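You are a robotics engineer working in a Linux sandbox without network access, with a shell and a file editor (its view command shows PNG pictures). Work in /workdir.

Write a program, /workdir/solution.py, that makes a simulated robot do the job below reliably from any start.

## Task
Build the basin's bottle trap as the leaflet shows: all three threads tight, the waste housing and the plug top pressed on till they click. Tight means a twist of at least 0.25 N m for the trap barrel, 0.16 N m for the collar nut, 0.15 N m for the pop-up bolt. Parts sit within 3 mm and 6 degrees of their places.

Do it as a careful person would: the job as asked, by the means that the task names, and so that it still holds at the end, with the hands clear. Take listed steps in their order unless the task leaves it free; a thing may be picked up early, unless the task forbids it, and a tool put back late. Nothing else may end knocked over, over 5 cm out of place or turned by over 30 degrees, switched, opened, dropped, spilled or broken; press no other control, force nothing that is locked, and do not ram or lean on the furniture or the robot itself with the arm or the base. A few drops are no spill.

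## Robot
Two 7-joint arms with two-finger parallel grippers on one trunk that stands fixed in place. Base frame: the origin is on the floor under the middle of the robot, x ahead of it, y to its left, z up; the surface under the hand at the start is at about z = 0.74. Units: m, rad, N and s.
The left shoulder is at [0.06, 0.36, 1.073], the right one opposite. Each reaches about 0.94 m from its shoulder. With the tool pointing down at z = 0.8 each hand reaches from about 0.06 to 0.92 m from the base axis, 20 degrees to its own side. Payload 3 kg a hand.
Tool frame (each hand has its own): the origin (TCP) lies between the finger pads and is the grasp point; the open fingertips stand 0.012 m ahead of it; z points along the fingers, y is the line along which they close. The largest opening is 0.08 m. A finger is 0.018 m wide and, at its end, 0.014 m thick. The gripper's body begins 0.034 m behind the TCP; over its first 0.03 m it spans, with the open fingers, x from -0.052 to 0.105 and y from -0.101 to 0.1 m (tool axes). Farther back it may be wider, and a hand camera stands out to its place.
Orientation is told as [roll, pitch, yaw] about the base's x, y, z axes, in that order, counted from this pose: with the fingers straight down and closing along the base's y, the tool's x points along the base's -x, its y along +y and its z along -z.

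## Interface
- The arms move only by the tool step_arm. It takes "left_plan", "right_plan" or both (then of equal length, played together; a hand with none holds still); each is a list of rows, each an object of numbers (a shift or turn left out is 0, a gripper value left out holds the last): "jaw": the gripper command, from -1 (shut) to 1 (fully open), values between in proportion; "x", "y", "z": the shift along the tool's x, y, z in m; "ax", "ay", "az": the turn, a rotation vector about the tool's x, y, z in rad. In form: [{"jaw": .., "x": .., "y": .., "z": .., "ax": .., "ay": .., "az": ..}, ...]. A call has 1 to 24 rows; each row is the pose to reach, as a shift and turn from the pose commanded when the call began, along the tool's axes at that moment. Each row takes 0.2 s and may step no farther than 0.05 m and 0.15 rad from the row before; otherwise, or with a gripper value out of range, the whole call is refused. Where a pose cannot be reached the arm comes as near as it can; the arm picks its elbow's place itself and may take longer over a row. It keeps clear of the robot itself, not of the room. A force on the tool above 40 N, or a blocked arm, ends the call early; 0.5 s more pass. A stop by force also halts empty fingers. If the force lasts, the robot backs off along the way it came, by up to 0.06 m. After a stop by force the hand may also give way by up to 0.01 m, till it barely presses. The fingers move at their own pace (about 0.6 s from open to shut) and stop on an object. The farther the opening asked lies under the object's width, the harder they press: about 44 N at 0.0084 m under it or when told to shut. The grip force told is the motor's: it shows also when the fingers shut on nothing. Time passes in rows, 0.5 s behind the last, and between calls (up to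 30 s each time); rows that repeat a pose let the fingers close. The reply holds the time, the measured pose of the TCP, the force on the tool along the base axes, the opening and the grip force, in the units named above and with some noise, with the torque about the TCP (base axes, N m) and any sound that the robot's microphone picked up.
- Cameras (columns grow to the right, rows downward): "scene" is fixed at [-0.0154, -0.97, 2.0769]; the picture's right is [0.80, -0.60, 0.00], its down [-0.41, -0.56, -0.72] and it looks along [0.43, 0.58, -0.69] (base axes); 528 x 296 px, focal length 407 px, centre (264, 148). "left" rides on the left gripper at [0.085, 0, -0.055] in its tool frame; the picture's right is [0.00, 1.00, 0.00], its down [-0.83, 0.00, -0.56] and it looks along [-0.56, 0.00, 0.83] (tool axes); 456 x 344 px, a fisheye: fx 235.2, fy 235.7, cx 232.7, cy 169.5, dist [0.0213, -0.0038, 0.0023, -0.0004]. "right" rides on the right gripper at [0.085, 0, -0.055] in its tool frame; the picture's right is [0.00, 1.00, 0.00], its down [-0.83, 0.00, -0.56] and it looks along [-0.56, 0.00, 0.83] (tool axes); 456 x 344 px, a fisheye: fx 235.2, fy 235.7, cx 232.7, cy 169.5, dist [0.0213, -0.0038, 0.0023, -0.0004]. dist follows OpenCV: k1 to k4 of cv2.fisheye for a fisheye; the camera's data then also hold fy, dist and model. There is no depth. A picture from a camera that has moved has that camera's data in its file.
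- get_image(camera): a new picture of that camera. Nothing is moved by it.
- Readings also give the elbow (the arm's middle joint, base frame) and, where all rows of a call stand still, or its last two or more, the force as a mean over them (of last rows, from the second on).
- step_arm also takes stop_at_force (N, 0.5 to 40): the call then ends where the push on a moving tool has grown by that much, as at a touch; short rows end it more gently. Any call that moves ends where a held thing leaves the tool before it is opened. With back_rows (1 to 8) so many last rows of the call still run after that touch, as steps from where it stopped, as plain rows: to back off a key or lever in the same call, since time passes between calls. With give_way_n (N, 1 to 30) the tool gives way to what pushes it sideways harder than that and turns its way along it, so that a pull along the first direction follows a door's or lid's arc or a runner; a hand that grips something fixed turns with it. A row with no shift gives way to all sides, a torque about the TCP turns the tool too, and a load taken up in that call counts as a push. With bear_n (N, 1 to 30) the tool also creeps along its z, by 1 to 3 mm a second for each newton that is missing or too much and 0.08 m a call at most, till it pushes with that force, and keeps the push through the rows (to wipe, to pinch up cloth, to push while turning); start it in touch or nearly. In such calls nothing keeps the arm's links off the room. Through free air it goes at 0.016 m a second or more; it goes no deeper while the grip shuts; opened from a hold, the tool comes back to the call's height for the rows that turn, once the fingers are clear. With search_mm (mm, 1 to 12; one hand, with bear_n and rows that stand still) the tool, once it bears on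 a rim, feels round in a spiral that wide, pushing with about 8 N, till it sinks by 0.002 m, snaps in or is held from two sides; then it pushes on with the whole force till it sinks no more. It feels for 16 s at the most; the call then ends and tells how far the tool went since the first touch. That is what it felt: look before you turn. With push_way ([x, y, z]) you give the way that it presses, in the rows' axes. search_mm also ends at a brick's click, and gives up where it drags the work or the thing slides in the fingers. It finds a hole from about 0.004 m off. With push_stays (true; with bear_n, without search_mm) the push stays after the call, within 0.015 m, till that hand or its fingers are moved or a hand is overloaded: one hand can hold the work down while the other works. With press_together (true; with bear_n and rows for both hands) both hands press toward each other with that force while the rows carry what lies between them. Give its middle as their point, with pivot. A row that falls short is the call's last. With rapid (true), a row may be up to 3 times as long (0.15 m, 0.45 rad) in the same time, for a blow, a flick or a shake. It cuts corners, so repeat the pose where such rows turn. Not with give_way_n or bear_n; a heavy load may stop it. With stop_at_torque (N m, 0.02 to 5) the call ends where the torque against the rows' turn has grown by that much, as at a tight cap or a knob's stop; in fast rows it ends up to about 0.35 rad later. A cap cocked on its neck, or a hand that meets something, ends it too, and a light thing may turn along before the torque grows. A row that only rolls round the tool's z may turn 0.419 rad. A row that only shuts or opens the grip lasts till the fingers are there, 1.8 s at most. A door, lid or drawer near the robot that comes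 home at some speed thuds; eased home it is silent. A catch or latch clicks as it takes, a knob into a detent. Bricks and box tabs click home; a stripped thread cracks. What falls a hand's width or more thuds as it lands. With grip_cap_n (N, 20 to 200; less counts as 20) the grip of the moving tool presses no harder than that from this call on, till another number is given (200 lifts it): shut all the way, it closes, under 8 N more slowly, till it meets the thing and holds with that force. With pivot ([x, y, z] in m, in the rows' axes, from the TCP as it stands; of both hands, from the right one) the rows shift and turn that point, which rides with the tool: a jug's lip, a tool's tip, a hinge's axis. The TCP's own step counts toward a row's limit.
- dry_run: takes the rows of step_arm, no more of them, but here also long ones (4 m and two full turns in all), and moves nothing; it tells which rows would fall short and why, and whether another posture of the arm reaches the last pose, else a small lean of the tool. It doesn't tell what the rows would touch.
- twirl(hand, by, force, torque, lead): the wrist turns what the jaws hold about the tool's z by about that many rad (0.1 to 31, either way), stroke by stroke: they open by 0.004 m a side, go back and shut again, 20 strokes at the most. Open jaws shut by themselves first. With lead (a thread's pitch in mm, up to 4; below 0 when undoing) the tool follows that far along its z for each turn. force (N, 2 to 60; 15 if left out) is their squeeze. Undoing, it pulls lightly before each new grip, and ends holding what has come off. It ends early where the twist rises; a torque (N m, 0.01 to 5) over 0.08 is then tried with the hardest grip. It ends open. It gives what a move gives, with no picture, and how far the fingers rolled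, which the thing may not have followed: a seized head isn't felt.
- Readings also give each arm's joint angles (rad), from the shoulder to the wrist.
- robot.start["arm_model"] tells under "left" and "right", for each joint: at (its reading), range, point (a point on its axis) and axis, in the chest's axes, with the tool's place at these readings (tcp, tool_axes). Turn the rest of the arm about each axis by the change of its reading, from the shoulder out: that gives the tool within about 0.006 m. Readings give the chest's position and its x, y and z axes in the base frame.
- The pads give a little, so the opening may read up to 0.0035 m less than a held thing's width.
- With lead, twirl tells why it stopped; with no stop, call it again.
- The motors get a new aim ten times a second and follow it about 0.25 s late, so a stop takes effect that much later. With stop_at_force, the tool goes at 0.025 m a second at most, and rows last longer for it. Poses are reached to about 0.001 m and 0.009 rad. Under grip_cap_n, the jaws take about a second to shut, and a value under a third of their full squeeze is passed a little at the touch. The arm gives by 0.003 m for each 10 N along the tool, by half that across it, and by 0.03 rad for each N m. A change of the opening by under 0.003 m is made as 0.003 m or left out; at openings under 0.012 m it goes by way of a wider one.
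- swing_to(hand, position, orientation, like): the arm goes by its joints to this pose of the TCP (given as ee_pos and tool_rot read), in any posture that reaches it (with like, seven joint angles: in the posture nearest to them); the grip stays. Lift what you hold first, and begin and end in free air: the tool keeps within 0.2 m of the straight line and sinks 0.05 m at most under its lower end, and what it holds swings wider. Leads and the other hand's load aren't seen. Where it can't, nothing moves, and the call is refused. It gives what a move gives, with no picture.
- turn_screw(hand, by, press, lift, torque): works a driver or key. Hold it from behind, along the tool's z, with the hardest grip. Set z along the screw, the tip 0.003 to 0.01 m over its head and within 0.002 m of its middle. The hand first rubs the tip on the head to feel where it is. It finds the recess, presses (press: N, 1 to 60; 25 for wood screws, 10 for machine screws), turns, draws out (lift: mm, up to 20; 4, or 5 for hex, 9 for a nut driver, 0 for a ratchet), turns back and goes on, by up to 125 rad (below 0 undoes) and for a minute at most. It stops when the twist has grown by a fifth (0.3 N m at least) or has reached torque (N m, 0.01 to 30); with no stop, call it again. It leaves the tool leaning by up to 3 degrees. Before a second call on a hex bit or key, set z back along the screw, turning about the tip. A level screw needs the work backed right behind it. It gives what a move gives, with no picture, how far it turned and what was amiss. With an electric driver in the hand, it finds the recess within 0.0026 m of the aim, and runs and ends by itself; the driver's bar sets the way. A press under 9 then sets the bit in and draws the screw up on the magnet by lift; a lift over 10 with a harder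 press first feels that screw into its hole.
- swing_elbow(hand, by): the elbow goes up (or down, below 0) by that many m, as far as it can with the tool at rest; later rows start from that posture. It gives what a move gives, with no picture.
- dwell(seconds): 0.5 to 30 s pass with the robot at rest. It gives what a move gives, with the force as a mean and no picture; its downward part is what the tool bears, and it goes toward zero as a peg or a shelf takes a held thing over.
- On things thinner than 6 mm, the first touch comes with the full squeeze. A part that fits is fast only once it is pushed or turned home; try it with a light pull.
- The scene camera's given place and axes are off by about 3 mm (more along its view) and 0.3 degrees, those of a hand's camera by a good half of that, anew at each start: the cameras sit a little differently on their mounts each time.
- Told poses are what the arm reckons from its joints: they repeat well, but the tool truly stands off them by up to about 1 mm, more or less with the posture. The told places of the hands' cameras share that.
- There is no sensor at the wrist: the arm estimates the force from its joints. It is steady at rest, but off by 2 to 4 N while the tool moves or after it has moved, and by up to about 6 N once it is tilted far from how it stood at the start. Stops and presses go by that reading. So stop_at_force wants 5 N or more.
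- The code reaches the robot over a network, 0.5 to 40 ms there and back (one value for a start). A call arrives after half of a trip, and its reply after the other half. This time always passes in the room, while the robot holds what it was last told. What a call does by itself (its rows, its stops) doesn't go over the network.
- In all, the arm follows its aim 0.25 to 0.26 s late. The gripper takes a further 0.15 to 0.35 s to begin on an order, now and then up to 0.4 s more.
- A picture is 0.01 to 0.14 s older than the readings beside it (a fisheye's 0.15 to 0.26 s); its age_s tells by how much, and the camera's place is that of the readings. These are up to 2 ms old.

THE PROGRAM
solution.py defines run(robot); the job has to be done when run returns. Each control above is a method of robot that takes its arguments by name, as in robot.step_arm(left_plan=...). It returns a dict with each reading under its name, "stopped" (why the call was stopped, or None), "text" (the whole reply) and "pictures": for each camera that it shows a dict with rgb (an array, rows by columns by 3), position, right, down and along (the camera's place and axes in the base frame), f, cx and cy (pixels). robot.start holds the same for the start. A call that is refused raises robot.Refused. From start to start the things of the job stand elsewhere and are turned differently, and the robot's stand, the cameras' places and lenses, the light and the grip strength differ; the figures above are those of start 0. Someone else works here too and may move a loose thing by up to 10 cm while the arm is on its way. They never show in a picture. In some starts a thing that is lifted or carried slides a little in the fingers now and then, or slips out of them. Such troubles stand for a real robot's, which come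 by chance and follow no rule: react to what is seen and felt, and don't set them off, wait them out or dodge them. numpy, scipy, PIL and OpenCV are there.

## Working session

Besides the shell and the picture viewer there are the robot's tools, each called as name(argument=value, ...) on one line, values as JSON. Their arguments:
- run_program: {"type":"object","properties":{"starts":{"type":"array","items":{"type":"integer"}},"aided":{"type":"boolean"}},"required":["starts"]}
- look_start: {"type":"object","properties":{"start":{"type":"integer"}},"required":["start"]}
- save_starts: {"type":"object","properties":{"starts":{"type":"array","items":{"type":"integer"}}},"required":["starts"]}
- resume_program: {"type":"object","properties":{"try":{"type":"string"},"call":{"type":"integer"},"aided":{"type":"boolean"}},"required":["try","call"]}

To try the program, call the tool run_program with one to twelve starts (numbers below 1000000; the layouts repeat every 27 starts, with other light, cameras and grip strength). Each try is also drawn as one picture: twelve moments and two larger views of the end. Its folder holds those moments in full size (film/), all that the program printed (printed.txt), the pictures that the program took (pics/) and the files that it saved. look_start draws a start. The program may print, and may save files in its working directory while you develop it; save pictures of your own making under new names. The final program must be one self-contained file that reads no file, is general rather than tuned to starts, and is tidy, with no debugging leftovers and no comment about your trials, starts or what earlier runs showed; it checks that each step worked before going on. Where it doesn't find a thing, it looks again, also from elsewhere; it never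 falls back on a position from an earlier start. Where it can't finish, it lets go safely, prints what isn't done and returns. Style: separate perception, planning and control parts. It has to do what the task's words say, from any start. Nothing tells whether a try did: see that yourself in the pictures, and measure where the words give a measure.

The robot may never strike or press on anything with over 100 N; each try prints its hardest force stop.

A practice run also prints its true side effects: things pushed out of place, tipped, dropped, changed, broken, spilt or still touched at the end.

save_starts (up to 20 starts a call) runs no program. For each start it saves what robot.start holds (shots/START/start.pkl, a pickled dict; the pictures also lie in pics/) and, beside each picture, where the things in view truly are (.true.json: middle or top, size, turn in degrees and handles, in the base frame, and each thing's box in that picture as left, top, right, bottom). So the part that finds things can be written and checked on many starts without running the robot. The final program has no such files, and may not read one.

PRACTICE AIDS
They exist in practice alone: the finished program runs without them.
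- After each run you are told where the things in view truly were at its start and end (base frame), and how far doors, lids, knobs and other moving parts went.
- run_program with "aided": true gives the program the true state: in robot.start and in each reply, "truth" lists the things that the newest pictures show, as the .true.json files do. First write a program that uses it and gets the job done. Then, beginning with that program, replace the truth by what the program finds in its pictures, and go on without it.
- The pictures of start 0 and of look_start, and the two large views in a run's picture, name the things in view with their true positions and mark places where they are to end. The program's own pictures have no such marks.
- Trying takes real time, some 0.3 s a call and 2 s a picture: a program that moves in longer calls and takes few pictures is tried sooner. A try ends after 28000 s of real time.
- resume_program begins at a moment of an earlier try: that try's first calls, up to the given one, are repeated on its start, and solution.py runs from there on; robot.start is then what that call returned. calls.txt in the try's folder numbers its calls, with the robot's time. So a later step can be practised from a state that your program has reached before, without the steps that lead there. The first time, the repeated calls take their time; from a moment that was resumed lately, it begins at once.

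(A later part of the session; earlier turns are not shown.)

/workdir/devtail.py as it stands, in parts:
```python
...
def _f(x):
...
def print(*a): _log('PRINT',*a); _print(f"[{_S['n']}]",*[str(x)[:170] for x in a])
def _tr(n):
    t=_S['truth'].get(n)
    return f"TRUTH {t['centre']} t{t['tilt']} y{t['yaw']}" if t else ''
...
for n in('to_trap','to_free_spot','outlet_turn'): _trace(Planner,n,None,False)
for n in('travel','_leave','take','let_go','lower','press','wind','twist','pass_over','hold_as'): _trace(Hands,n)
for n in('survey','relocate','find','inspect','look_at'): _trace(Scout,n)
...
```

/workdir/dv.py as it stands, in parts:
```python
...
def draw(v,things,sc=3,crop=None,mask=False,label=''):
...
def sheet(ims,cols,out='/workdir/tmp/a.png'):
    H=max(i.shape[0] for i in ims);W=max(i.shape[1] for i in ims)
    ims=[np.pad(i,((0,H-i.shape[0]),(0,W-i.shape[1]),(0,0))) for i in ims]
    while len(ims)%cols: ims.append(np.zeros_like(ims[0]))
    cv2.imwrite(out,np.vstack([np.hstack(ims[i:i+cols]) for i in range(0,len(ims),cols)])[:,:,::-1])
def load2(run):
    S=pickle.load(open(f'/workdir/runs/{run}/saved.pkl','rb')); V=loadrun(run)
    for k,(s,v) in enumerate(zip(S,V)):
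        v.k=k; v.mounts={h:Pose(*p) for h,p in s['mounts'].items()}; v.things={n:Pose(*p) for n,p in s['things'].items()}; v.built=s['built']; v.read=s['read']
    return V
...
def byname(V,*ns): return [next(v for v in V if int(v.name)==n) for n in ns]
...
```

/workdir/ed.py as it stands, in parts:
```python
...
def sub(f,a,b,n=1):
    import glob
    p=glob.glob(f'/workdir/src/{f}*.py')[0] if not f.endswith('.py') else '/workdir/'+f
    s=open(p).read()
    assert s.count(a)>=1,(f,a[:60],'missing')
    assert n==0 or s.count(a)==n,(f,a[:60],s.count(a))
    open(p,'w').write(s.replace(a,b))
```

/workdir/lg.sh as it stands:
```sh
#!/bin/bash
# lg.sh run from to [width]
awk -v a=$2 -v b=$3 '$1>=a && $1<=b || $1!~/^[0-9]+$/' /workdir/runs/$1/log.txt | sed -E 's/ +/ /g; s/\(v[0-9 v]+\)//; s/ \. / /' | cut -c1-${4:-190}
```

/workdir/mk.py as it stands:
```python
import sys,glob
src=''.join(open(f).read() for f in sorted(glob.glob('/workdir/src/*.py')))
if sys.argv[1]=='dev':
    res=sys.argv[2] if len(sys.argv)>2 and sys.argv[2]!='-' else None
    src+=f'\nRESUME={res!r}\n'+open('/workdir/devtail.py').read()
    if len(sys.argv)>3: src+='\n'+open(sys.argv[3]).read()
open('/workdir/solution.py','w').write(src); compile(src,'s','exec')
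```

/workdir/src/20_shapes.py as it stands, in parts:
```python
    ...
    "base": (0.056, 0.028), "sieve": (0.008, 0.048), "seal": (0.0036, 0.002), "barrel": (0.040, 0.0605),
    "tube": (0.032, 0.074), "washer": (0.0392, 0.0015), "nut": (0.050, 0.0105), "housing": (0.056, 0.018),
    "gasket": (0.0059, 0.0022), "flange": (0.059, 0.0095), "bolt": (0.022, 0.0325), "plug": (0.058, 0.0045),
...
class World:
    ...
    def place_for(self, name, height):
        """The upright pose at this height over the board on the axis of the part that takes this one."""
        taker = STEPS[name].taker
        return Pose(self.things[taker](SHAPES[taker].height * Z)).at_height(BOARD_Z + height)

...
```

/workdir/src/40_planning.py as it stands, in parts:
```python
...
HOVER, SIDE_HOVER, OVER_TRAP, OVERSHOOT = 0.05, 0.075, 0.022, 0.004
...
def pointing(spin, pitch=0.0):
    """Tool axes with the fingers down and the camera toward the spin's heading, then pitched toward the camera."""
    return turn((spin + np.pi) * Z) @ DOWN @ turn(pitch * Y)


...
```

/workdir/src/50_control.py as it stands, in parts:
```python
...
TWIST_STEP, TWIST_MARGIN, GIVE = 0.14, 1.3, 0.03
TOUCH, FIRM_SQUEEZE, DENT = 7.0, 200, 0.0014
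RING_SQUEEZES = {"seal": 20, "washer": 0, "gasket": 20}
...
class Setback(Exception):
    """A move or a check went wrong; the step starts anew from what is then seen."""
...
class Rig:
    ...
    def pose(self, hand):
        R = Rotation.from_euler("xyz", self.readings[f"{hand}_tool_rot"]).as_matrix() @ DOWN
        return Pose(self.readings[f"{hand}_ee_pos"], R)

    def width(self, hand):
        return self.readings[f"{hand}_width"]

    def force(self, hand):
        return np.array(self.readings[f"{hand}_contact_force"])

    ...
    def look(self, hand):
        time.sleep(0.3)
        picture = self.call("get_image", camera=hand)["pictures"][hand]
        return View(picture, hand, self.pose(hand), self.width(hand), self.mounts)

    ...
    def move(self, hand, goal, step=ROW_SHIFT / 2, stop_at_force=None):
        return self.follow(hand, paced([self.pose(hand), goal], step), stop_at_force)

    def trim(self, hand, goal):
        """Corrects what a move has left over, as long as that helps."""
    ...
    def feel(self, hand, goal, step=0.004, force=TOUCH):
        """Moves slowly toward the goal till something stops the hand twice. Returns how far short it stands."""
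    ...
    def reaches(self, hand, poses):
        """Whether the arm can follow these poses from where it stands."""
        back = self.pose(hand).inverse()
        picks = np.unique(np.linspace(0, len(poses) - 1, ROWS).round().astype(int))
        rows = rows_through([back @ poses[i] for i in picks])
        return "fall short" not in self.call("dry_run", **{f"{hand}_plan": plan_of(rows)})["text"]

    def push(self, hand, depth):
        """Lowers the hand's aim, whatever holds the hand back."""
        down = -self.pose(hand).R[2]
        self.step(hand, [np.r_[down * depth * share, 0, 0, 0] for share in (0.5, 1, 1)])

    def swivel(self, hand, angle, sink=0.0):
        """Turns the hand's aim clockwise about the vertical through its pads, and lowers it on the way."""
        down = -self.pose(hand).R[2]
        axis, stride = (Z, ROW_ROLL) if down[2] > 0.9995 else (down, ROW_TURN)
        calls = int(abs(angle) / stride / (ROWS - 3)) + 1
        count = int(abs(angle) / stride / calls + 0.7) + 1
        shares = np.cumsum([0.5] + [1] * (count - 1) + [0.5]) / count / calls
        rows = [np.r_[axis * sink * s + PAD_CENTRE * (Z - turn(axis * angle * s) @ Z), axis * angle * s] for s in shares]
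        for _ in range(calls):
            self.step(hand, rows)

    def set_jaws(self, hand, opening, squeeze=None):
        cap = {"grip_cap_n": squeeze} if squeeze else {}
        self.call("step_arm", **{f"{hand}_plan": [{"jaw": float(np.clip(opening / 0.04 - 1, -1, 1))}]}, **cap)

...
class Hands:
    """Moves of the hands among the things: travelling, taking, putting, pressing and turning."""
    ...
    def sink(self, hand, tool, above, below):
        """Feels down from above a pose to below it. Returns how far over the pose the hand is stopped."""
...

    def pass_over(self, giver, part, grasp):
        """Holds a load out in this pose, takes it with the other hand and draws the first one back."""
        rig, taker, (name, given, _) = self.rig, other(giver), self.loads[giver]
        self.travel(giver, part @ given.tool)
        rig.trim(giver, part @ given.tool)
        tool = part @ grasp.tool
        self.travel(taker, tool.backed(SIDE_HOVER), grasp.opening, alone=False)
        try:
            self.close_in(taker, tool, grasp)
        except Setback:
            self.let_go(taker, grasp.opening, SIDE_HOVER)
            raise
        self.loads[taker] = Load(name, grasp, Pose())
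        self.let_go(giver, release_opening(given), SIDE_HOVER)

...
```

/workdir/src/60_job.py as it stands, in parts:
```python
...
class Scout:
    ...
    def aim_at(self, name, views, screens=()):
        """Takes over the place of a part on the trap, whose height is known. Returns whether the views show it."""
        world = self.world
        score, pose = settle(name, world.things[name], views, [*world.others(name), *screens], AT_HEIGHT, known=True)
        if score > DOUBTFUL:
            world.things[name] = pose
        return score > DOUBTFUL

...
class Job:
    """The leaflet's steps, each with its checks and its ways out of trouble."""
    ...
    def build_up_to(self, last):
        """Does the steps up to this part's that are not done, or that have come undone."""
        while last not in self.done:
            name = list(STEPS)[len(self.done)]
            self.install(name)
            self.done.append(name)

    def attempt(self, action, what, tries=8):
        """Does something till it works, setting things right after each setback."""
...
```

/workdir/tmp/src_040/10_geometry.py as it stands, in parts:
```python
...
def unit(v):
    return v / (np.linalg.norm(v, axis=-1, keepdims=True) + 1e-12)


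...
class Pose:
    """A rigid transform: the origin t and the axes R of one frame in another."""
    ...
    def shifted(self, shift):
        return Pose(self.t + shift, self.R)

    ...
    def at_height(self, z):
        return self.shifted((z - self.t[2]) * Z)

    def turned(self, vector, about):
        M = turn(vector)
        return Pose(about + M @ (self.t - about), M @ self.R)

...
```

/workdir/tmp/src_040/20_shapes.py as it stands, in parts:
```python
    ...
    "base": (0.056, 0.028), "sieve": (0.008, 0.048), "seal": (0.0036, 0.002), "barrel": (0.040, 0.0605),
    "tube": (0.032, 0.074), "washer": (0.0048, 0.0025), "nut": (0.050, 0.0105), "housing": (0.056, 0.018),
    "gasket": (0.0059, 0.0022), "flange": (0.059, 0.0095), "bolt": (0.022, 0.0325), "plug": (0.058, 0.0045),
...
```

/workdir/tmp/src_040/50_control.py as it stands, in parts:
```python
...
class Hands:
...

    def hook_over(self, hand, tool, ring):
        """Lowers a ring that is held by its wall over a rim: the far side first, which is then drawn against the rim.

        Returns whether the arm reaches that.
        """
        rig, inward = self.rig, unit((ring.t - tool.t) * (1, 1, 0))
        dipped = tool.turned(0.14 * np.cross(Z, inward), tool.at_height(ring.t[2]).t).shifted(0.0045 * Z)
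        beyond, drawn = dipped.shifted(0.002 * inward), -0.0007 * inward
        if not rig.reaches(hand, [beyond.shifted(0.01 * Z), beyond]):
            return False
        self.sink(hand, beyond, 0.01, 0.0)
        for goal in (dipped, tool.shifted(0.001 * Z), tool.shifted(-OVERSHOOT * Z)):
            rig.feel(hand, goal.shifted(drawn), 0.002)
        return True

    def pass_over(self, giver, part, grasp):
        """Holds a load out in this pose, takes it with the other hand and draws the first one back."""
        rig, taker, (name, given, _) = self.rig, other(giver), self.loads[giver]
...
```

```bash
cd /workdir; ./lg.sh 043_start25 325 450 | grep -v '_leave\|look_at\|swing'; cat runs/042_start25/printed.txt
```

```text
 325 517 ===== washer real0 cpu1
 325 517 inspect washer
 325 517 to_trap washer -> Carry(0.4 left G<0.0 0.0 13.5 t180.0 x105>w0.0392) 
 325 517 travel left <747.0 318.4 862.2 t178.7 x105> 0.0496 (washer)
 329 522 refit washer <744.6 317.8 748.7 t1.3 x-0>  -> (0.7558 <745.3 318.0 747.9 t0.0 x0>) mid[0.7453, 0.318, 0.7513] TRUTH [0.746, 0.319, 0.751] t0 y34.0 
 329 522 travel left <746.0 318.1 812.2 t178.7 x105> 0.0496 (washer)
 332 524 refit washer <745.3 318.0 747.9 t0.0 x0>  -> (0.7527 <745.2 318.3 747.9 t0.0 x0>) mid[0.7452, 0.3183, 0.7513] TRUTH [0.746, 0.319, 0.751] t0 y34.0 
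 332 524 take left washer G<0.0 0.0 13.5 t180.0 x105>w0.0392
 335 529 feel left <745.2 318.3 761.4 t180.0 x105> -> 0.0005885 at<744.7 318.5 761.2 t179.7 x105> F[-1.6, 0.4, 0.0] 
 337 531 grip left 0.0392 0 -> None w0.0378 f0.1 
 339 533 fit_held washer <0.0 0.0 13.5 t180.0 x105>  -> (0 <-0.0 -0.0 13.5 t180.0 x105>) d[-0.0, -0.0, -0.0] a0.001 mid[0.7461, 0.318, 0.7806] TRUTH [0.746, 0.318, 0.751] t0 y30.0 
 339 533 put_on left washer [24]
 339 533 travel left <738.4 -30.2 943.6 t180.0 x59>
 342 538 travel left <738.4 -30.2 943.6 t180.0 x105>
 345 540 fit_held washer <0.0 0.0 13.5 t180.0 x105>  -> (0.09773 <-0.2 0.1 13.3 t179.9 x105>) d[-0.0002, 0.0001, -0.0002] a0.002 mid[0.7381, -0.0298, 0.934] TRUTH [0.746, 0.318, 0.751] t0 y3
 345 540 fit_slid washer <0.0 0.0 13.5 t180.0 x105>  -> (0.1559 <0.3 -0.1 28.4 t142.5 x102>) d[0.0003, -0.0001, 0.0149] a0.655 mid[0.7384, -0.0315, 0.9182] TRUTH [0.746, 0.318, 0.751] t0 y30
 345 540 travel right <714.1 -118.8 983.4 t130.0 x-105> 0.08
 350 549 fit_slid washer <0.0 0.0 13.5 t180.0 x105>  -> (0.1746 <-13.8 0.2 13.8 t172.5 x105>) d[-0.0138, 0.0002, 0.0003] a0.131 mid[0.7414, -0.0426, 0.9335] TRUTH [0.746, 0.318, 0.751] t0 y3
 350 549 fit_held washer <0.0 0.0 13.5 t180.0 x105>  -> (0.1271 <0.0 0.1 13.3 t179.3 x105>) d[0.0, 0.0001, -0.0002] a0.012 mid[0.7381, -0.0297, 0.934] TRUTH [0.746, 0.318, 0.751] t0 y30.0 
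 350 549 aim_at tube  ((washer <739.5 -30.7 930.0 t0.2 x-45>) (washer <738.0 -29.7 930.4 t0.3 x-1>)) -> True <738.3 -30.4 809.9 t0.1 x0>TRUTH [0.739, -0.03, 0.859] t0 y91.0 
 350 549 lower left <738.4 -30.3 880.5 t180.0 x105> 0.041 inf
 351 552 feel left <738.4 -30.3 924.5 t180.0 x105> -> 0.0003463 at<738.2 -30.4 924.3 t179.7 x105> F[0.9, 1.1, -1.3] 
 352 556 feel left <738.4 -30.3 876.5 t180.0 x105> 0.003 -> 0.002587 at<739.1 -30.4 879.0 t179.9 x105> F[-0.6, 2.5, 2.0] 
 352 556 sink left <738.4 -30.3 880.5 t180.0 x105> 0.044 0.004 -> -0.0015 
 353 556 PRINT before release 0.0378 0.1 TRUTH [0.746, 0.318, 0.751] t0 y30.0 TRUTH [0.74, -0.031, 0.859] t0 y91.0
 353 556 let_go left 0.0482
 356 559 travel left <726.6 -33.4 926.6 t180.0 x15> 0.08
 360 564 fit_on_trap washer  -> (0 <737.3 -31.7 866.5 t0.1 x-0>) mid[0.7373, -0.0317, 0.8699] TRUTH [0.746, 0.318, 0.751] t0 y30.0 
 360 564 travel left <744.6 -19.6 926.6 t180.0 x-120> 0.08
 364 573 travel left <734.0 -29.1 927.8 t162.0 x165> 0.08
 367 576 fit_on_trap washer  -> (0 <737.6 -32.3 857.7 t4.2 x0>) mid[0.7378, -0.0325, 0.861] TRUTH [0.746, 0.318, 0.751] t0 y30.0 
 367 576 PRINT While w: the washer does not sit right on the trap
 367 576 recover
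 367 576 relocate washer [0.7384, -0.0303, 0.8704]
 367 576 travel left <734.0 -29.1 927.8 t162.0 x165> 0.08
 370 579 travel left <744.6 -19.6 926.6 t180.0 x-120> 0.08
 373 582 travel left <727.8 -24.1 926.6 t180.0 x-30> 0.08
 377 592 fit_on_trap washer  -> (0 <737.9 -31.0 868.9 t0.1 x0>) mid[0.7379, -0.031, 0.8723] TRUTH [0.746, 0.318, 0.751] t0 y30.0 
 377 592 find washer [0.7384, -0.0303, 0.8704]
 377 592 travel left <704.1 -10.4 934.9 t146.0 x-30> 0.08
 380 596 travel left <698.8 -30.3 934.9 t146.0 x-0> 0.08
 383 598 search washer  [0.6084, -0.1603] [0.8684, 0.0997] -> (0 None) 
 383 598 travel right <704.0 -60.0 941.0 t161.9 x180> 0.08
 389 609 travel right <754.0 -220.0 941.0 t161.9 x180> 0.08
 392 611 travel right <704.0 -380.0 941.0 t161.9 x180> 0.08
 395 613 travel left <704.0 420.0 941.0 t161.9 x180> 0.08
 400 618 travel left <754.0 260.0 941.0 t161.9 x180> 0.08
 403 620 travel left <704.0 100.0 941.0 t161.9 x180> 0.08
 406 623 search washer  [0.5116, -0.502] [0.9666, 0.438] -> (0.7638 <744.5 317.5 748.1 t1.6 x-0>) mid[0.7446, 0.3175, 0.7515] TRUTH [0.746, 0.318, 0.751] t0 y30.0 
 406 623 check_last_step
 406 623 travel left <734.4 -31.0 962.0 t162.0 x180> 0.08
 409 626 travel left <728.4 -24.9 960.8 t180.0 x-30> 0.08
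 413 634 fit_on_trap tube  -> (0.7565 <738.8 -30.4 809.0 t0.1 x-0>) mid[0.7387, -0.0305, 0.858] TRUTH [0.74, -0.03, 0.859] t0 y91.0 
 413 634 ===== washer real111 cpu10
 413 634 inspect washer
 413 634 travel left <749.1 317.5 829.4 t180.0 x-0> 0.08
 416 637 travel left <744.6 322.0 829.4 t180.0 x90> 0.08
 419 641 refit washer <744.5 317.5 748.4 t1.6 x-0>  -> (0.7457 <744.9 318.0 747.9 t0.0 x0>) mid[0.7449, 0.318, 0.7513] TRUTH [0.746, 0.318, 0.751] t0 y30.0 
 419 641 to_trap washer -> Carry(0.4 left G<0.0 0.0 13.5 t180.0 x120>w0.0392) 
 419 641 travel left <744.9 318.0 861.4 t180.0 x120> 0.0496 (washer)
 423 645 refit washer <744.9 318.0 747.9 t0.0 x0>  -> (0.7701 <744.6 318.2 747.9 t0.0 x0>) mid[0.7446, 0.3182, 0.7513] TRUTH [0.746, 0.318, 0.751] t0 y30.0 
 423 645 travel left <744.9 318.0 811.4 t180.0 x120> 0.0496 (washer)
 426 647 refit washer <744.6 318.2 747.9 t0.0 x0>  -> (0.7691 <744.8 318.1 748.0 t0.0 x0>) mid[0.7448, 0.3181, 0.7514] TRUTH [0.746, 0.318, 0.751] t0 y30.0 
 426 647 take left washer G<0.0 0.0 13.5 t180.0 x120>w0.0392
 428 652 feel left <744.8 318.1 761.5 t180.0 x120> -> 0.000346 at<744.8 317.9 761.2 t179.6 x120> F[-0.3, -0.4, -1.2] 
 430 653 grip left 0.0392 0 -> None w0.0378 f0.5 
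 432 655 fit_held washer <0.0 0.0 13.5 t180.0 x120>  -> (0 <0.0 -0.1 13.5 t180.0 x120>) d[0.0, -0.0001, 0.0] a0.000 mid[0.7443, 0.318, 0.7814] TRUTH [0.745, 0.318, 0.751] t0 y33.0 
 432 655 put_on left washer [24]
 432 655 travel left <738.7 -30.6 943.5 t180.0 x74>
 435 660 travel left <738.7 -30.6 943.5 t180.0 x120>
 438 662 fit_held washer <0.0 0.0 13.5 t180.0 x120>  -> (0.03936 <-0.1 0.3 13.4 t179.9 x120>) d[-0.0001, 0.0003, -0.0001] a0.002 mid[0.7391, -0.0312, 0.9339] TRUTH [0.745, 0.318, 0.751] t0 y
 438 662 fit_slid washer <0.0 0.0 13.5 t180.0 x120>  -> (0.1395 <8.9 0.1 30.8 t173.9 x120>) d[0.0089, 0.0001, 0.0173] a0.106 mid[0.7346, -0.0237, 0.9165] TRUTH [0.745, 0.318, 0.751] t0 y33.0
 438 662 travel right <738.8 -123.4 983.4 t130.0 x-90> 0.08
 443 672 fit_slid washer <0.0 0.0 13.5 t180.0 x120>  -> (0.1498 <4.2 -0.2 31.1 t161.0 x119>) d[0.0042, -0.0002, 0.0176] a0.331 mid[0.7371, -0.0285, 0.916] TRUTH [0.745, 0.318, 0.751] t0 y33.
 443 672 fit_held washer <0.0 0.0 13.5 t180.0 x120>  -> (0.02409 <-0.0 0.3 13.6 t179.9 x120>) d[-0.0, 0.0003, 0.0001] a0.002 mid[0.739, -0.0311, 0.9337] TRUTH [0.745, 0.318, 0.751] t0 y33.0 
 443 672 aim_at tube  ((washer <739.5 -30.9 928.5 t0.2 x-46>) (washer <738.8 -31.2 930.4 t0.3 x0>)) -> True <738.5 -30.6 809.7 t0.1 x-0>TRUTH [0.74, -0.03, 0.859] t0 y91.0 
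 443 672 lower left <738.5 -30.5 880.5 t180.0 x120> 0.041 inf
 444 674 feel left <738.5 -30.5 924.5 t180.0 x120> -> 0.0004078 at<738.5 -30.1 924.3 t179.5 x120> F[-0.1, -0.9, -0.8] 
 446 679 feel left <738.5 -30.5 876.5 t180.0 x120> 0.003 -> 0.002344 at<738.4 -30.9 878.8 t179.6 x120> F[-2.6, 1.2, 1.9] 
 446 679 sink left <738.5 -30.5 880.5 t180.0 x120> 0.044 0.004 -> -0.0017 
 447 679 PRINT before release 0.0378 0.1 TRUTH [0.745, 0.318, 0.751] t0 y33.0 TRUTH [0.74, -0.031, 0.859] t0 y91.0
 447 679 let_go left 0.0482
 450 682 travel left <727.9 -36.6 926.6 t180.0 x30> 0.08
[339] 0.0385 0.0387 0.0 TRUTH [0.746, 0.319, 0.751] t0 y34.0
[343] 0.0375 0.0378 0.8 TRUTH [0.746, 0.319, 0.751] t0 y34.0
[347] 0.036 0.0358 0.6 TRUTH [0.746, 0.319, 0.752] t0 y34.0
[351] 0.033 0.0333 1.3 TRUTH [0.746, 0.319, 0.752] t0 y34.0
[355] cap 0.0176 17.7 TRUTH [0.746, 0.319, 0.751] t0 y34.0
[360] 0.0378 0.9 TRUTH [0.746, 0.319, 0.778] t0 y34.0
[360] Stopping: end
```

```bash
cd /workdir; cat > tmp/v.py <<'EOF'
exec(open('/workdir/dv.py').read())
V=load2('042_start25'); print([v.name for v in V])
ims=[]
for v in byname(V,339,343,347,351,355,360):
    ims.append(draw(v,{},3,(v.tool(0.008*Z),70),label=v.name+f' {v.read["left_width"]}'))
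sheet(ims,3)
EOF
python tmp/v.py
```

```text
['330', '333', '339', '343', '347', '351', '355', '357', '360']
```

View /workdir/tmp/a.png

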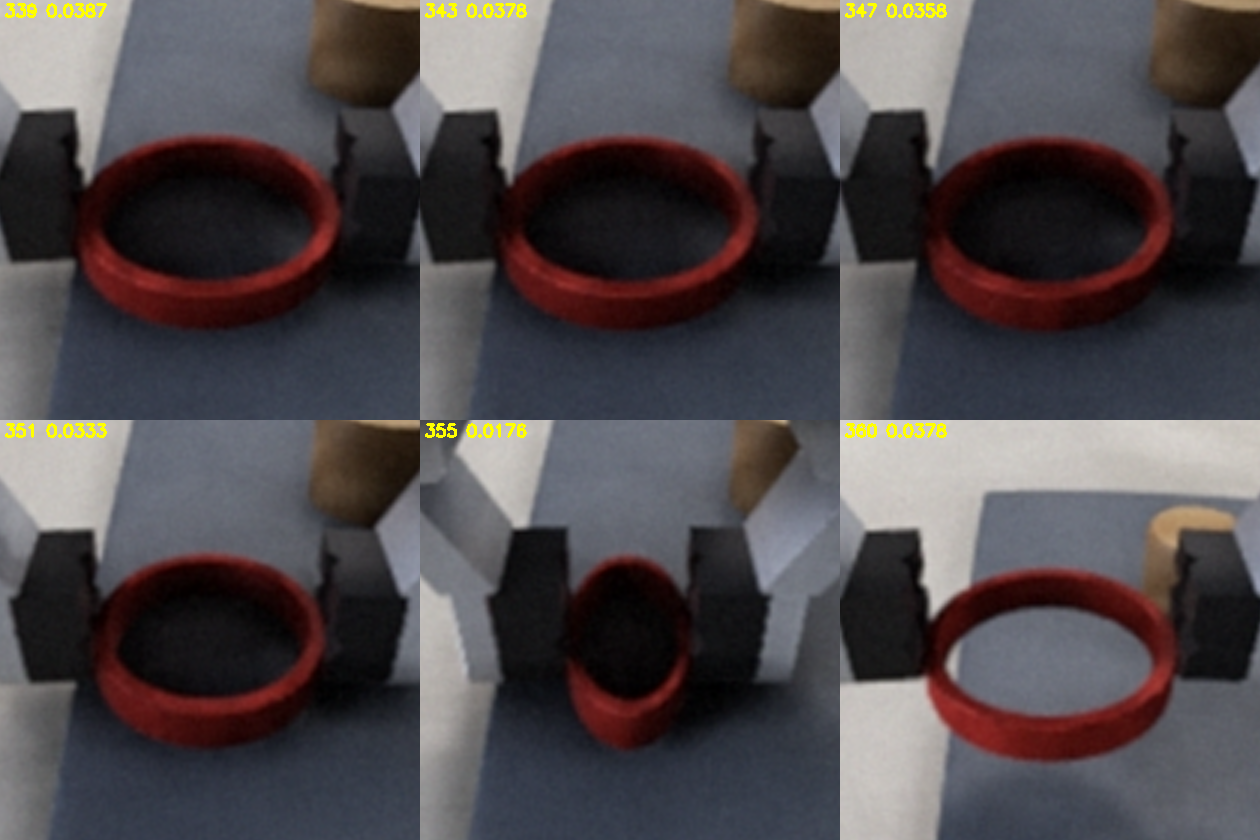

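```bash
cd /workdir; sed -i 's/7.0, 200, 0.0014/7.0, 200, 0.0025/' src/50_control.py; sed -i 's/"washer": (0.0392, 0.0015)/"washer": (0.0392, 0.001)/' src/20_shapes.py
cat > extra_w.py <<'EOF'
_lg=Hands.let_go
def _lg2(self,hand,*a):
    self.rig.look(hand); print('before release',self.rig.width(hand),self.rig.readings[hand+'_finger_force'],_tr('washer'),_tr('tube')); _lg(self,hand,*a)
Hands.let_go=_lg2
def EXTRA(job):
    job.attempt(lambda:job.build_up_to('washer'),'w',1); job.rig.look('left'); print(_tr('washer'),_tr('tube'))
    raise Setback('end')
Job.finish=lambda s:None
EOF
python mk.py dev /workdir/runs/040_start25/state325.pkl extra_w.py
```

```text
(no output)
```

resume_program(try="040_start25", call=325, aided=true)

```text
start 25: the program ran to its end; ended at 576 s after 41 calls; force stops 0; side effects: none; picture: runs/044_start25/film.png
truly, at the start (base frame, m): hair sieve middle [0.746, -0.137, 0.777], turned 169.0 degrees; base seal middle [0.672, 0.105, 0.759], turned -90.0 degrees; dip tube middle [0.892, 0.386, 0.756], turned 133.0 degrees; tube washer middle [0.746, 0.319, 0.751], turned 34.0 degrees; waste gasket middle [0.672, -0.255, 0.76], turned -90.0 degrees; strainer flange middle [0.817, -0.08, 0.757], turned 3.0 degrees; trap barrel middle [0.768, 0.205, 0.772], turned 164.0 degrees; collar nut middle [0.665, -0.004, 0.758], turned 17.0 degrees; waste housing middle [0.666, -0.107, 0.769], turned -158.0 degrees; pop-up bolt middle [0.717, -0.39, 0.759], turned 77.0 degrees; plug top middle [0.792, -0.36, 0.758], turned 35.0 degrees; trap base middle [0.74, -0.03, 0.776], turned -90.0 degrees; grey draining board middle [0.74, -0.03, 0.755], turned -90.0 degrees
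truly, at the end (base frame, m): base seal middle [0.74, -0.031, 0.792], turned -177.0 degrees; dip tube middle [0.74, -0.03, 0.859], turned 91.0 degrees; tube washer middle [0.746, 0.318, 0.751], turned 34.0 degrees; waste gasket middle [0.672, -0.255, 0.76], turned -90.0 degrees; strainer flange middle [0.77, -0.242, 0.757], turned -13.0 degrees; trap barrel middle [0.757, -0.027, 0.831], turned 13.0 degrees; collar nut middle [0.665, -0.004, 0.758], turned 17.0 degrees; waste housing middle [0.666, -0.107, 0.769], turned -158.0 degrees; pop-up bolt middle [0.717, -0.39, 0.759], turned 77.0 degrees; plug top middle [0.792, -0.36, 0.758], turned 35.0 degrees; trap base middle [0.74, -0.031, 0.776], turned 169.0 degrees; grey draining board middle [0.74, -0.03, 0.755], turned -90.0 degrees; bottle trap leaflet middle [1.019, -0.148, 0.873], turned -86.0 degrees; green draining board middle [0.94, 0.034, 0.602], turned 180.0 degrees
[352] before release 0.0368 0.1 TRUTH [0.746, 0.318, 0.751] t0 y34.0 TRUTH [0.739, -0.031, 0.859] t0 y92.0
[366] While w: the washer does not sit right on the trap
[366] Stopping: gave up w
```

```bash
cd /workdir; ./lg.sh 044_start25 332 450 230| grep -v '_leave\|look_at\|swing\|travel'
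```

```text
 332 524 refit washer <745.1 318.1 747.9 t0.0 x0>  -> (0.7528 <745.2 318.5 747.9 t0.0 x0>) mid[0.7452, 0.3185, 0.7513] TRUTH [0.746, 0.319, 0.751] t0 y34.0 
 332 524 take left washer G<0.0 0.0 13.5 t180.0 x105>w0.0392
 335 529 feel left <745.2 318.5 761.4 t180.0 x105> -> 0.0003265 at<745.4 318.7 761.6 t179.6 x105> F[-1.9, 0.3, 0.8] 
 336 530 grip left 0.0392 0 -> None w0.0368 f0.9 
 338 532 fit_held washer <0.0 0.0 13.5 t180.0 x105>  -> (0 <-0.0 0.0 13.5 t180.0 x105>) d[-0.0, 0.0, -0.0] a0.001 mid[0.7456, 0.3182, 0.781] TRUTH [0.746, 0.318, 0.751] t0 y34.0 
 338 532 put_on left washer [24]
 344 540 fit_held washer <0.0 0.0 13.5 t180.0 x105>  -> (0.08151 <-0.1 0.1 13.3 t179.9 x105>) d[-0.0001, 0.0001, -0.0002] a0.001 mid[0.739, -0.0303, 0.9332] TRUTH [0.746, 0.318, 0.751] t0 y34.0 
 344 540 fit_slid washer <0.0 0.0 13.5 t180.0 x105>  -> (0.1384 <-0.2 -0.0 17.1 t139.9 x102>) d[-0.0002, -0.0, 0.0036] a0.700 mid[0.7394, -0.0325, 0.9286] TRUTH [0.746, 0.318, 0.751] t0 y34.0 
 349 548 fit_slid washer <0.0 0.0 13.5 t180.0 x105>  -> (0.1617 <-14.0 -0.2 13.8 t172.5 x105>) d[-0.014, -0.0002, 0.0003] a0.130 mid[0.7421, -0.0433, 0.9327] TRUTH [0.746, 0.318, 0.751] t0 y34.0 
 349 548 fit_held washer <0.0 0.0 13.5 t180.0 x105>  -> (0.1117 <-0.0 0.1 13.3 t179.4 x105>) d[-0.0, 0.0001, -0.0002] a0.011 mid[0.7389, -0.0302, 0.9332] TRUTH [0.746, 0.318, 0.751] t0 y34.0 
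 349 548 aim_at tube  ((washer <737.6 -30.2 929.4 t0.3 x-46>) (washer <738.8 -30.2 929.6 t0.4 x-0>)) -> True <738.5 -30.8 809.7 t0.2 x0>TRUTH [0.739, -0.03, 0.859] t0 y91.0 
 349 548 lower left <738.8 -30.5 880.5 t180.0 x105> 0.041 inf
 350 551 feel left <738.8 -30.5 924.5 t180.0 x105> -> 0.0003193 at<738.9 -30.3 924.7 t179.7 x105> F[-0.5, -0.6, 0.3] 
 351 555 feel left <738.8 -30.5 876.5 t180.0 x105> 0.003 -> 0.002407 at<738.6 -30.5 878.9 t179.6 x105> F[-0.2, 1.6, 4.3] 
 351 555 sink left <738.8 -30.5 880.5 t180.0 x105> 0.044 0.004 -> -0.0016 
 352 555 PRINT before release 0.0368 0.1 TRUTH [0.746, 0.318, 0.751] t0 y34.0 TRUTH [0.739, -0.031, 0.859] t0 y92.0
 352 555 let_go left 0.0482
 359 563 fit_on_trap washer  -> (0 <737.4 -32.1 865.8 t0.1 x0>) mid[0.7374, -0.0321, 0.8692] TRUTH [0.746, 0.318, 0.751] t0 y34.0 
 366 576 fit_on_trap washer  -> (0 <737.6 -31.7 867.2 t0.0 x-0>) mid[0.7376, -0.0317, 0.8706] TRUTH [0.746, 0.318, 0.751] t0 y34.0 
 366 576 PRINT While w: the washer does not sit right on the trap
 366 576 PRINT Stopping: gave up w
```

```bash
cd /workdir; cp tmp/src_040/*.py src/; sed -i "s/'pass_over','hold_as'/'pass_over','hook_over','hold_as'/" devtail.py
cat > tmp/e.py <<'EOF'
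import sys; sys.path.insert(0,'/workdir')
from ed import sub
sub('20','"washer": (0.0048, 0.0025)','"washer": (0.0048, 0.0038)')
s=open('/workdir/src/50_control.py').read()
a=s.index('    def hook_over'); b=s.index('    def pass_over')
new='''    def hook_over(self, hand, tool, ring):
        """Lowers a ring that is held by its wall over a rim, its far side first and deepest.

        The fingertips end just clear of the rim. Returns whether the arm reaches that.
        """
        rig, inward = self.rig, unit((ring.t - tool.t) * (1, 1, 0))
        steep, slight = (tool.turned(dip * np.cross(Z, inward), tool.at_height(ring.t[2]).t) for dip in (0.17, 0.08))
        beyond = steep.shifted(0.0018 * inward + 0.0065 * Z)
        if not rig.reaches(hand, [beyond.shifted(0.01 * Z), beyond]):
            return False
        self.sink(hand, beyond, 0.01, 0.0)
        for goal in (steep.shifted(0.0055 * Z), slight.shifted(0.002 * Z), slight.shifted(-OVERSHOOT * Z)):
            rig.feel(hand, goal, 0.002)
        rig.lift_off(hand)
        return True

'''
open('/workdir/src/50_control.py','w').write(s[:a]+new+s[b:])
sub('50','''    def swivel(self, hand, angle, sink=0.0):''','''    def lift_off(self, hand):
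        """Raises the hand's aim till the hand just leaves what it presses on."""
        height = self.pose(hand).t[2]
        for _ in range(8):
            if self.pose(hand).t[2] < height + 0.0004:
                self.push(hand, -0.0006)

    def swivel(self, hand, angle, sink=0.0):''')
EOF
python tmp/e.py
cat > extra_w.py <<'EOF'
OFF=(0.0,0.0)
_lg=Hands.let_go
def _lg2(self,hand,o,*a):
    self.rig.look(hand); print('before release',_f(self.rig.pose(hand)),self.rig.force(hand),_tr('washer'),_tr('tube'))
    self.rig.set_jaws(hand,o); self.rig.look(hand); print('after',_tr('washer'),_tr('tube'))
    raise Setback('x')
Hands.let_go=_lg2
_ho=Hands.hook_over
def _ho2(self,hand,tool,ring):
    i=unit((ring.t-tool.t)*(1,1,0)); d=OFF[0]*i+OFF[1]*np.cross(Z,i)
    return _ho(self,hand,tool.shifted(d),ring.shifted(d))
Hands.hook_over=_ho2
def EXTRA(job):
    job.attempt(lambda:job.build_up_to('washer'),'w',1)
Job.finish=lambda s:None
EOF
python mk.py dev /workdir/runs/040_start25/state325.pkl extra_w.py
```

```text
(no output)
```

resume_program(try="040_start25", call=325, aided=true)

```text
start 25: the program ran to its end; ended at 559 s after 37 calls; force stops 0; side effects: bt tube is still touched; picture: runs/045_start25/film.png
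truly, at the start (base frame, m): hair sieve middle [0.746, -0.137, 0.777], turned 169.0 degrees; base seal middle [0.672, 0.105, 0.759], turned -90.0 degrees; dip tube middle [0.892, 0.386, 0.756], turned 133.0 degrees; tube washer middle [0.746, 0.319, 0.751], turned 34.0 degrees; waste gasket middle [0.672, -0.255, 0.76], turned -90.0 degrees; strainer flange middle [0.817, -0.08, 0.757], turned 3.0 degrees; trap barrel middle [0.768, 0.205, 0.772], turned 164.0 degrees; collar nut middle [0.665, -0.004, 0.758], turned 17.0 degrees; waste housing middle [0.666, -0.107, 0.769], turned -158.0 degrees; pop-up bolt middle [0.717, -0.39, 0.759], turned 77.0 degrees; plug top middle [0.792, -0.36, 0.758], turned 35.0 degrees; trap base middle [0.74, -0.03, 0.776], turned -90.0 degrees; grey draining board middle [0.74, -0.03, 0.755], turned -90.0 degrees
truly, at the end (base frame, m): base seal middle [0.74, -0.031, 0.792], turned -177.0 degrees; dip tube middle [0.74, -0.031, 0.859], turned 92.0 degrees; tube washer middle [0.74, -0.031, 0.905], turned 48.0 degrees; waste gasket middle [0.672, -0.255, 0.76], turned -90.0 degrees; strainer flange middle [0.77, -0.242, 0.757], turned -13.0 degrees; trap barrel middle [0.757, -0.027, 0.831], turned 13.0 degrees; collar nut middle [0.665, -0.004, 0.758], turned 17.0 degrees; waste housing middle [0.666, -0.107, 0.769], turned -158.0 degrees; pop-up bolt middle [0.717, -0.39, 0.759], turned 77.0 degrees; plug top middle [0.792, -0.36, 0.758], turned 35.0 degrees; trap base middle [0.74, -0.031, 0.776], turned 169.0 degrees; grey draining board middle [0.74, -0.03, 0.755], turned -90.0 degrees; bottle trap leaflet middle [1.019, -0.148, 0.873], turned -86.0 degrees; green draining board middle [0.94, 0.034, 0.602], turned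 180.0 degrees
[360] before release <735.0 -15.7 920.9 t175.2 x15> [-1.1 -0.2 -1.1] TRUTH [0.74, -0.03, 0.908] t5 y49.0 TRUTH [0.74, -0.03, 0.859] t0 y92.0
[362] after TRUTH [0.74, -0.031, 0.905] t19 y48.0 TRUTH [0.74, -0.031, 0.859] t0 y92.0
[362] While w: x
[362] Stopping: gave up w
```

```bash
cd /workdir; ./lg.sh 045_start25 332 450 230| grep -v '_leave\|look_at\|swing\|travel'
```

```text
 332 524 refit washer <745.8 318.1 747.9 t0.0 x-0>  -> (0.7589 <745.6 318.4 747.9 t0.0 x-0>) mid[0.7456, 0.3184, 0.7513] TRUTH [0.746, 0.319, 0.751] t0 y34.0 
 332 524 take left washer G<0.0 17.2 15.8 t180.0 x-0>w0.0048
 335 529 feel left <745.7 335.6 763.7 t180.0 x-0> -> 0.0007135 at<745.2 335.9 764.2 t179.7 x0> F[-1.0, 1.4, 0.8] 
 337 532 grip left 0.0048 20 -> None w0.0042 f19.6 
 339 533 fit_held washer <0.0 17.2 15.8 t180.0 x-0>  -> (0.5876 <-0.3 17.0 15.7 t179.7 x0>) d[-0.0003, -0.0002, -0.0001] a0.006 mid[0.7451, 0.3195, 0.7812] TRUTH [0.746, 0.32, 0.782] t0 y35.0 
 339 533 hold_as left <-0.3 17.0 15.7 t179.7 x0>
 339 533 put_on left washer [24]
 345 541 fit_held washer <-0.3 17.0 15.7 t179.7 x0>  -> (0.6048 <-0.5 16.5 15.6 t179.0 x0>) d[-0.0002, -0.0005, -0.0] a0.012 mid[0.7385, -0.0305, 0.9331] TRUTH [0.74, -0.03, 0.934] t0 y50.0 
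 345 541 hold_as left <-0.5 16.5 15.6 t179.0 x0>
 345 541 fit_slid washer <-0.3 17.0 15.7 t179.7 x0>  -> (0.6004 <-2.8 16.7 17.2 t176.7 x-0>) d[-0.0025, -0.0003, 0.0016] a0.051 mid[0.7366, -0.0313, 0.9315] TRUTH [0.74, -0.03, 0.934] t0 y50.0 
 345 541 aim_at tube  ((washer <737.6 -29.6 932.5 t1.0 x61>) (washer <738.5 -30.5 929.7 t0.8 x15>)) -> True <738.8 -30.1 810.0 t0.0 x0>TRUTH [0.739, -0.03, 0.859] t0 y91.0 
 345 541 hook_over left <734.7 -14.1 920.2 t179.0 x15> <738.7 -30.1 904.5 t0.0 x15>
 347 543 feel left <735.8 -18.4 936.4 t170.2 x15> -> 0.0004421 at<735.8 -18.2 936.8 t170.5 x15> F[-2.7, 0.0, -1.2] 
 348 545 feel left <735.8 -18.4 926.4 t170.2 x15> 0.003 -> 0.000759 at<735.8 -17.9 925.9 t169.9 x15> F[-2.4, 0.2, 0.3] 
 348 545 sink left <735.8 -18.4 926.4 t170.2 x15> 0.01 0 -> -0.0005306 
 349 546 feel left <735.4 -16.7 925.4 t170.2 x15> 0.002 -> 0.0009755 at<735.4 -16.8 926.4 t170.2 x15> F[-2.2, 0.0, -1.0] 
 350 547 feel left <735.0 -15.3 922.1 t175.3 x15> 0.002 -> 0.001075 at<734.9 -15.7 921.1 t175.2 x15> F[-2.0, -0.5, -0.6] 
 351 548 feel left <735.0 -15.3 916.1 t175.3 x15> 0.002 -> 0.0046 at<734.8 -15.4 920.7 t175.3 x15> F[-1.4, 0.5, 5.1] 
 352 549 push left -0.0006 -> None z0.9207 F[-2.9, 0.7, 5.6] 
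 353 550 push left -0.0006 -> None z0.9207 F[-1.8, -0.4, 3.6] 
 354 551 push left -0.0006 -> None z0.9207 F[-2.1, -0.2, 3.5] 
 355 552 push left -0.0006 -> None z0.9208 F[-1.4, -0.1, 1.8] 
 356 554 push left -0.0006 -> None z0.9208 F[-1.5, -0.2, 2.0] 
 357 555 push left -0.0006 -> None z0.9208 F[-1.5, -0.1, 1.2] 
 358 556 push left -0.0006 -> None z0.9209 F[-1.1, -0.3, -0.7] 
 359 557 push left -0.0006 -> None z0.9209 F[-1.1, -0.2, -1.1] 
 360 557 PRINT before release <735.0 -15.7 920.9 t175.2 x15> [-1.1, -0.2, -1.1] TRUTH [0.74, -0.03, 0.908] t5 y49.0 TRUTH [0.74, -0.03, 0.859] t0 y92.0
 362 559 PRINT after TRUTH [0.74, -0.031, 0.905] t19 y48.0 TRUTH [0.74, -0.031, 0.859] t0 y92.0
 362 559 PRINT While w: x
 362 559 PRINT Stopping: gave up w
```

```bash
cd /workdir; cat > tmp/v.py <<'EOF'
exec(open('/workdir/dv.py').read())
V=load2('045_start25'); print([v.name for v in V])
ims=[]
for v in byname(V,360,362):
    ims.append(draw(v,{},5,(np.array([0.739,-0.03,0.905]),65),label=v.name+f' {v.read["left_width"]}'))
sheet(ims,3)
EOF
python tmp/v.py
```

```text
['329', '332', '339', '342', '345', '360', '362']
```

View /workdir/tmp/a.png

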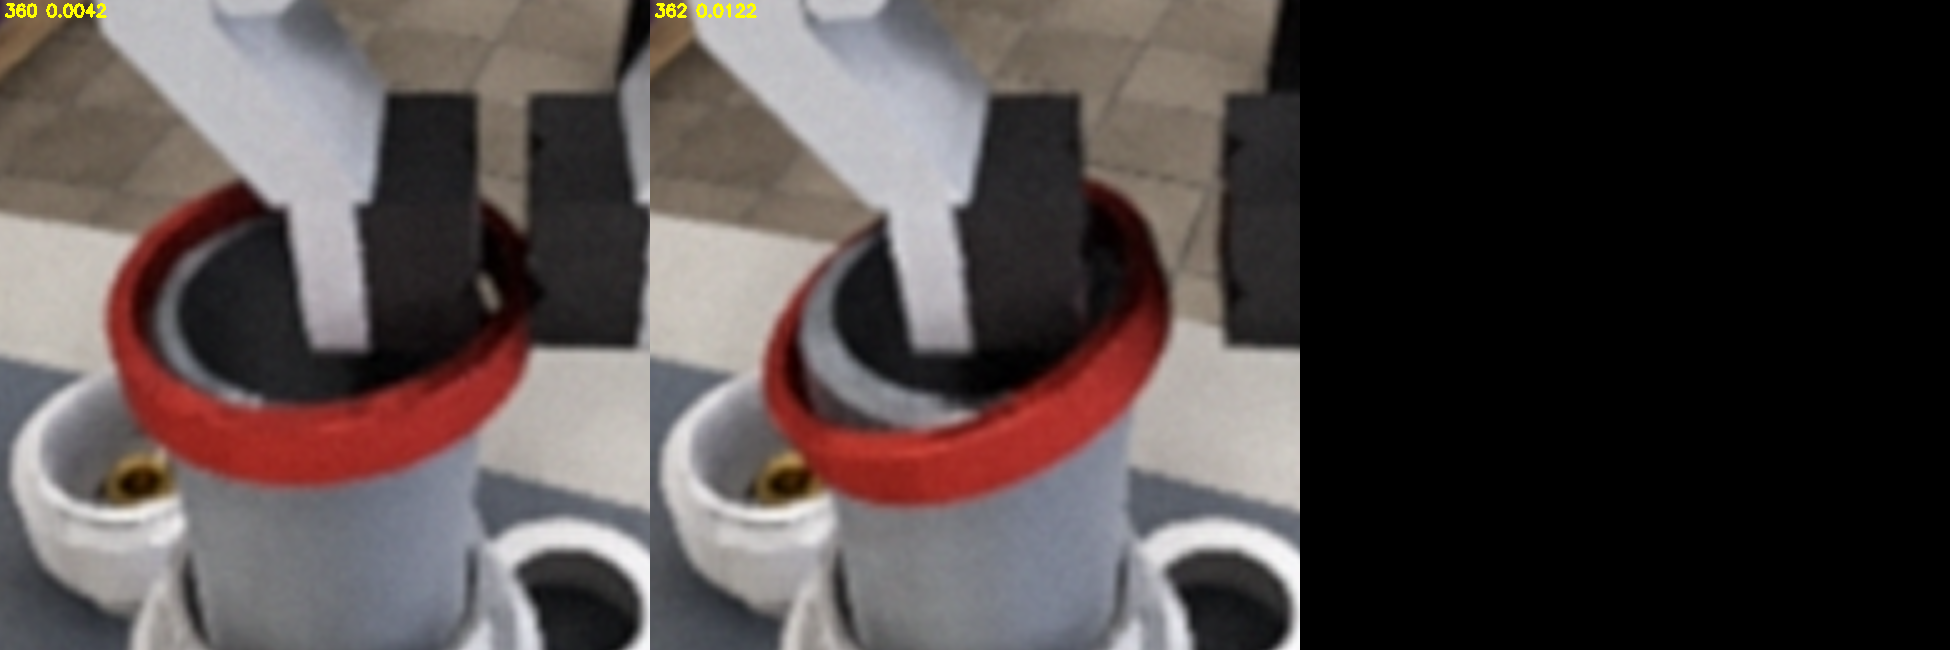

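```bash
cd /workdir; cat > extra_w.py <<'EOF'
VAR=1
def EXTRA(job):
    rig,hands,w=job.rig,job.hands,job.world; hand='left'
    rig.move(hand,rig.pose(hand).shifted(0.03*Z),0.01)
    top=Pose(w.place_for('washer',0.160+0.012).t,pointing(np.radians(15)))
    rig.move(hand,top.shifted(0.03*Z),0.01); v=rig.look(hand); job.scout.aim_at('tube',[v]); print(_tr('washer'))
    top=Pose(w.place_for('washer',0.160+0.012).t,pointing(np.radians(15)))
    rig.set_jaws(hand,0.0345 if VAR==1 else 0.026)
    rig.move(hand,top.shifted(0.012*Z),0.01); rig.trim(hand,top.shifted(0.012*Z))
    if VAR==2:
        rig.feel(hand,top.shifted(0.003*Z),0.002); rig.look(hand); print(_f(rig.pose(hand)),rig.force(hand),_tr('washer'))
        rig.set_jaws(hand,0.0345); rig.look(hand); print(_f(rig.pose(hand)),rig.force(hand),_tr('washer'))
    for d in (0.0,0.006,0.03):
        rig.feel(hand,top.shifted(-d*Z),0.002); rig.look(hand); print(_f(rig.pose(hand)),rig.force(hand),_tr('washer'))
    raise Setback('end')
Job.finish=lambda s:None
EOF
python mk.py dev /workdir/runs/040_start25/state325.pkl extra_w.py
```

```text
(no output)
```

resume_program(try="045_start25", call=362, aided=true)

```text
start 25: the program ran to its end; ended at 573 s after 13 calls; force stops 0; side effects: bt washer is still touched; picture: runs/046_start25/film.png
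truly, at the start (base frame, m): hair sieve middle [0.746, -0.137, 0.777], turned 169.0 degrees; base seal middle [0.672, 0.105, 0.759], turned -90.0 degrees; dip tube middle [0.892, 0.386, 0.756], turned 133.0 degrees; tube washer middle [0.746, 0.319, 0.751], turned 34.0 degrees; waste gasket middle [0.672, -0.255, 0.76], turned -90.0 degrees; strainer flange middle [0.817, -0.08, 0.757], turned 3.0 degrees; trap barrel middle [0.768, 0.205, 0.772], turned 164.0 degrees; collar nut middle [0.665, -0.004, 0.758], turned 17.0 degrees; waste housing middle [0.666, -0.107, 0.769], turned -158.0 degrees; pop-up bolt middle [0.717, -0.39, 0.759], turned 77.0 degrees; plug top middle [0.792, -0.36, 0.758], turned 35.0 degrees; trap base middle [0.74, -0.03, 0.776], turned -90.0 degrees; grey draining board middle [0.74, -0.03, 0.755], turned -90.0 degrees
truly, at the end (base frame, m): base seal middle [0.74, -0.031, 0.792], turned -177.0 degrees; dip tube middle [0.741, -0.031, 0.859], turned 93.0 degrees; tube washer middle [0.741, -0.032, 0.905], turned 47.0 degrees; waste gasket middle [0.672, -0.255, 0.76], turned -90.0 degrees; strainer flange middle [0.77, -0.242, 0.757], turned -13.0 degrees; trap barrel middle [0.757, -0.027, 0.831], turned 13.0 degrees; collar nut middle [0.665, -0.004, 0.758], turned 17.0 degrees; waste housing middle [0.666, -0.107, 0.769], turned -158.0 degrees; pop-up bolt middle [0.717, -0.39, 0.759], turned 77.0 degrees; plug top middle [0.792, -0.36, 0.758], turned 35.0 degrees; trap base middle [0.74, -0.031, 0.776], turned 169.0 degrees; grey draining board middle [0.74, -0.03, 0.755], turned -90.0 degrees; bottle trap leaflet middle [1.019, -0.148, 0.873], turned -86.0 degrees; green draining board middle [0.94, 0.034, 0.602], turned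 180.0 degrees
[328] TRUTH [0.74, -0.032, 0.905] t19 y47.0
[333] <738.8 -30.8 920.2 t179.8 x15> [-1.8  0.5 -2.3] TRUTH [0.74, -0.032, 0.905] t19 y47.0
[335] <740.0 -30.3 915.3 t179.5 x15> [-1.6 -1.9  3.3] TRUTH [0.741, -0.032, 0.905] t18 y47.0
[338] <740.2 -30.6 915.3 t179.7 x15> [0.2 0.5 1.4] TRUTH [0.741, -0.032, 0.905] t18 y47.0
[338] Stopping: end
```

```bash
cd /workdir; sed -i 's/^VAR=1/VAR=2/' extra_w.py; python mk.py dev /workdir/runs/040_start25/state325.pkl extra_w.py
```

```text
(no output)
```

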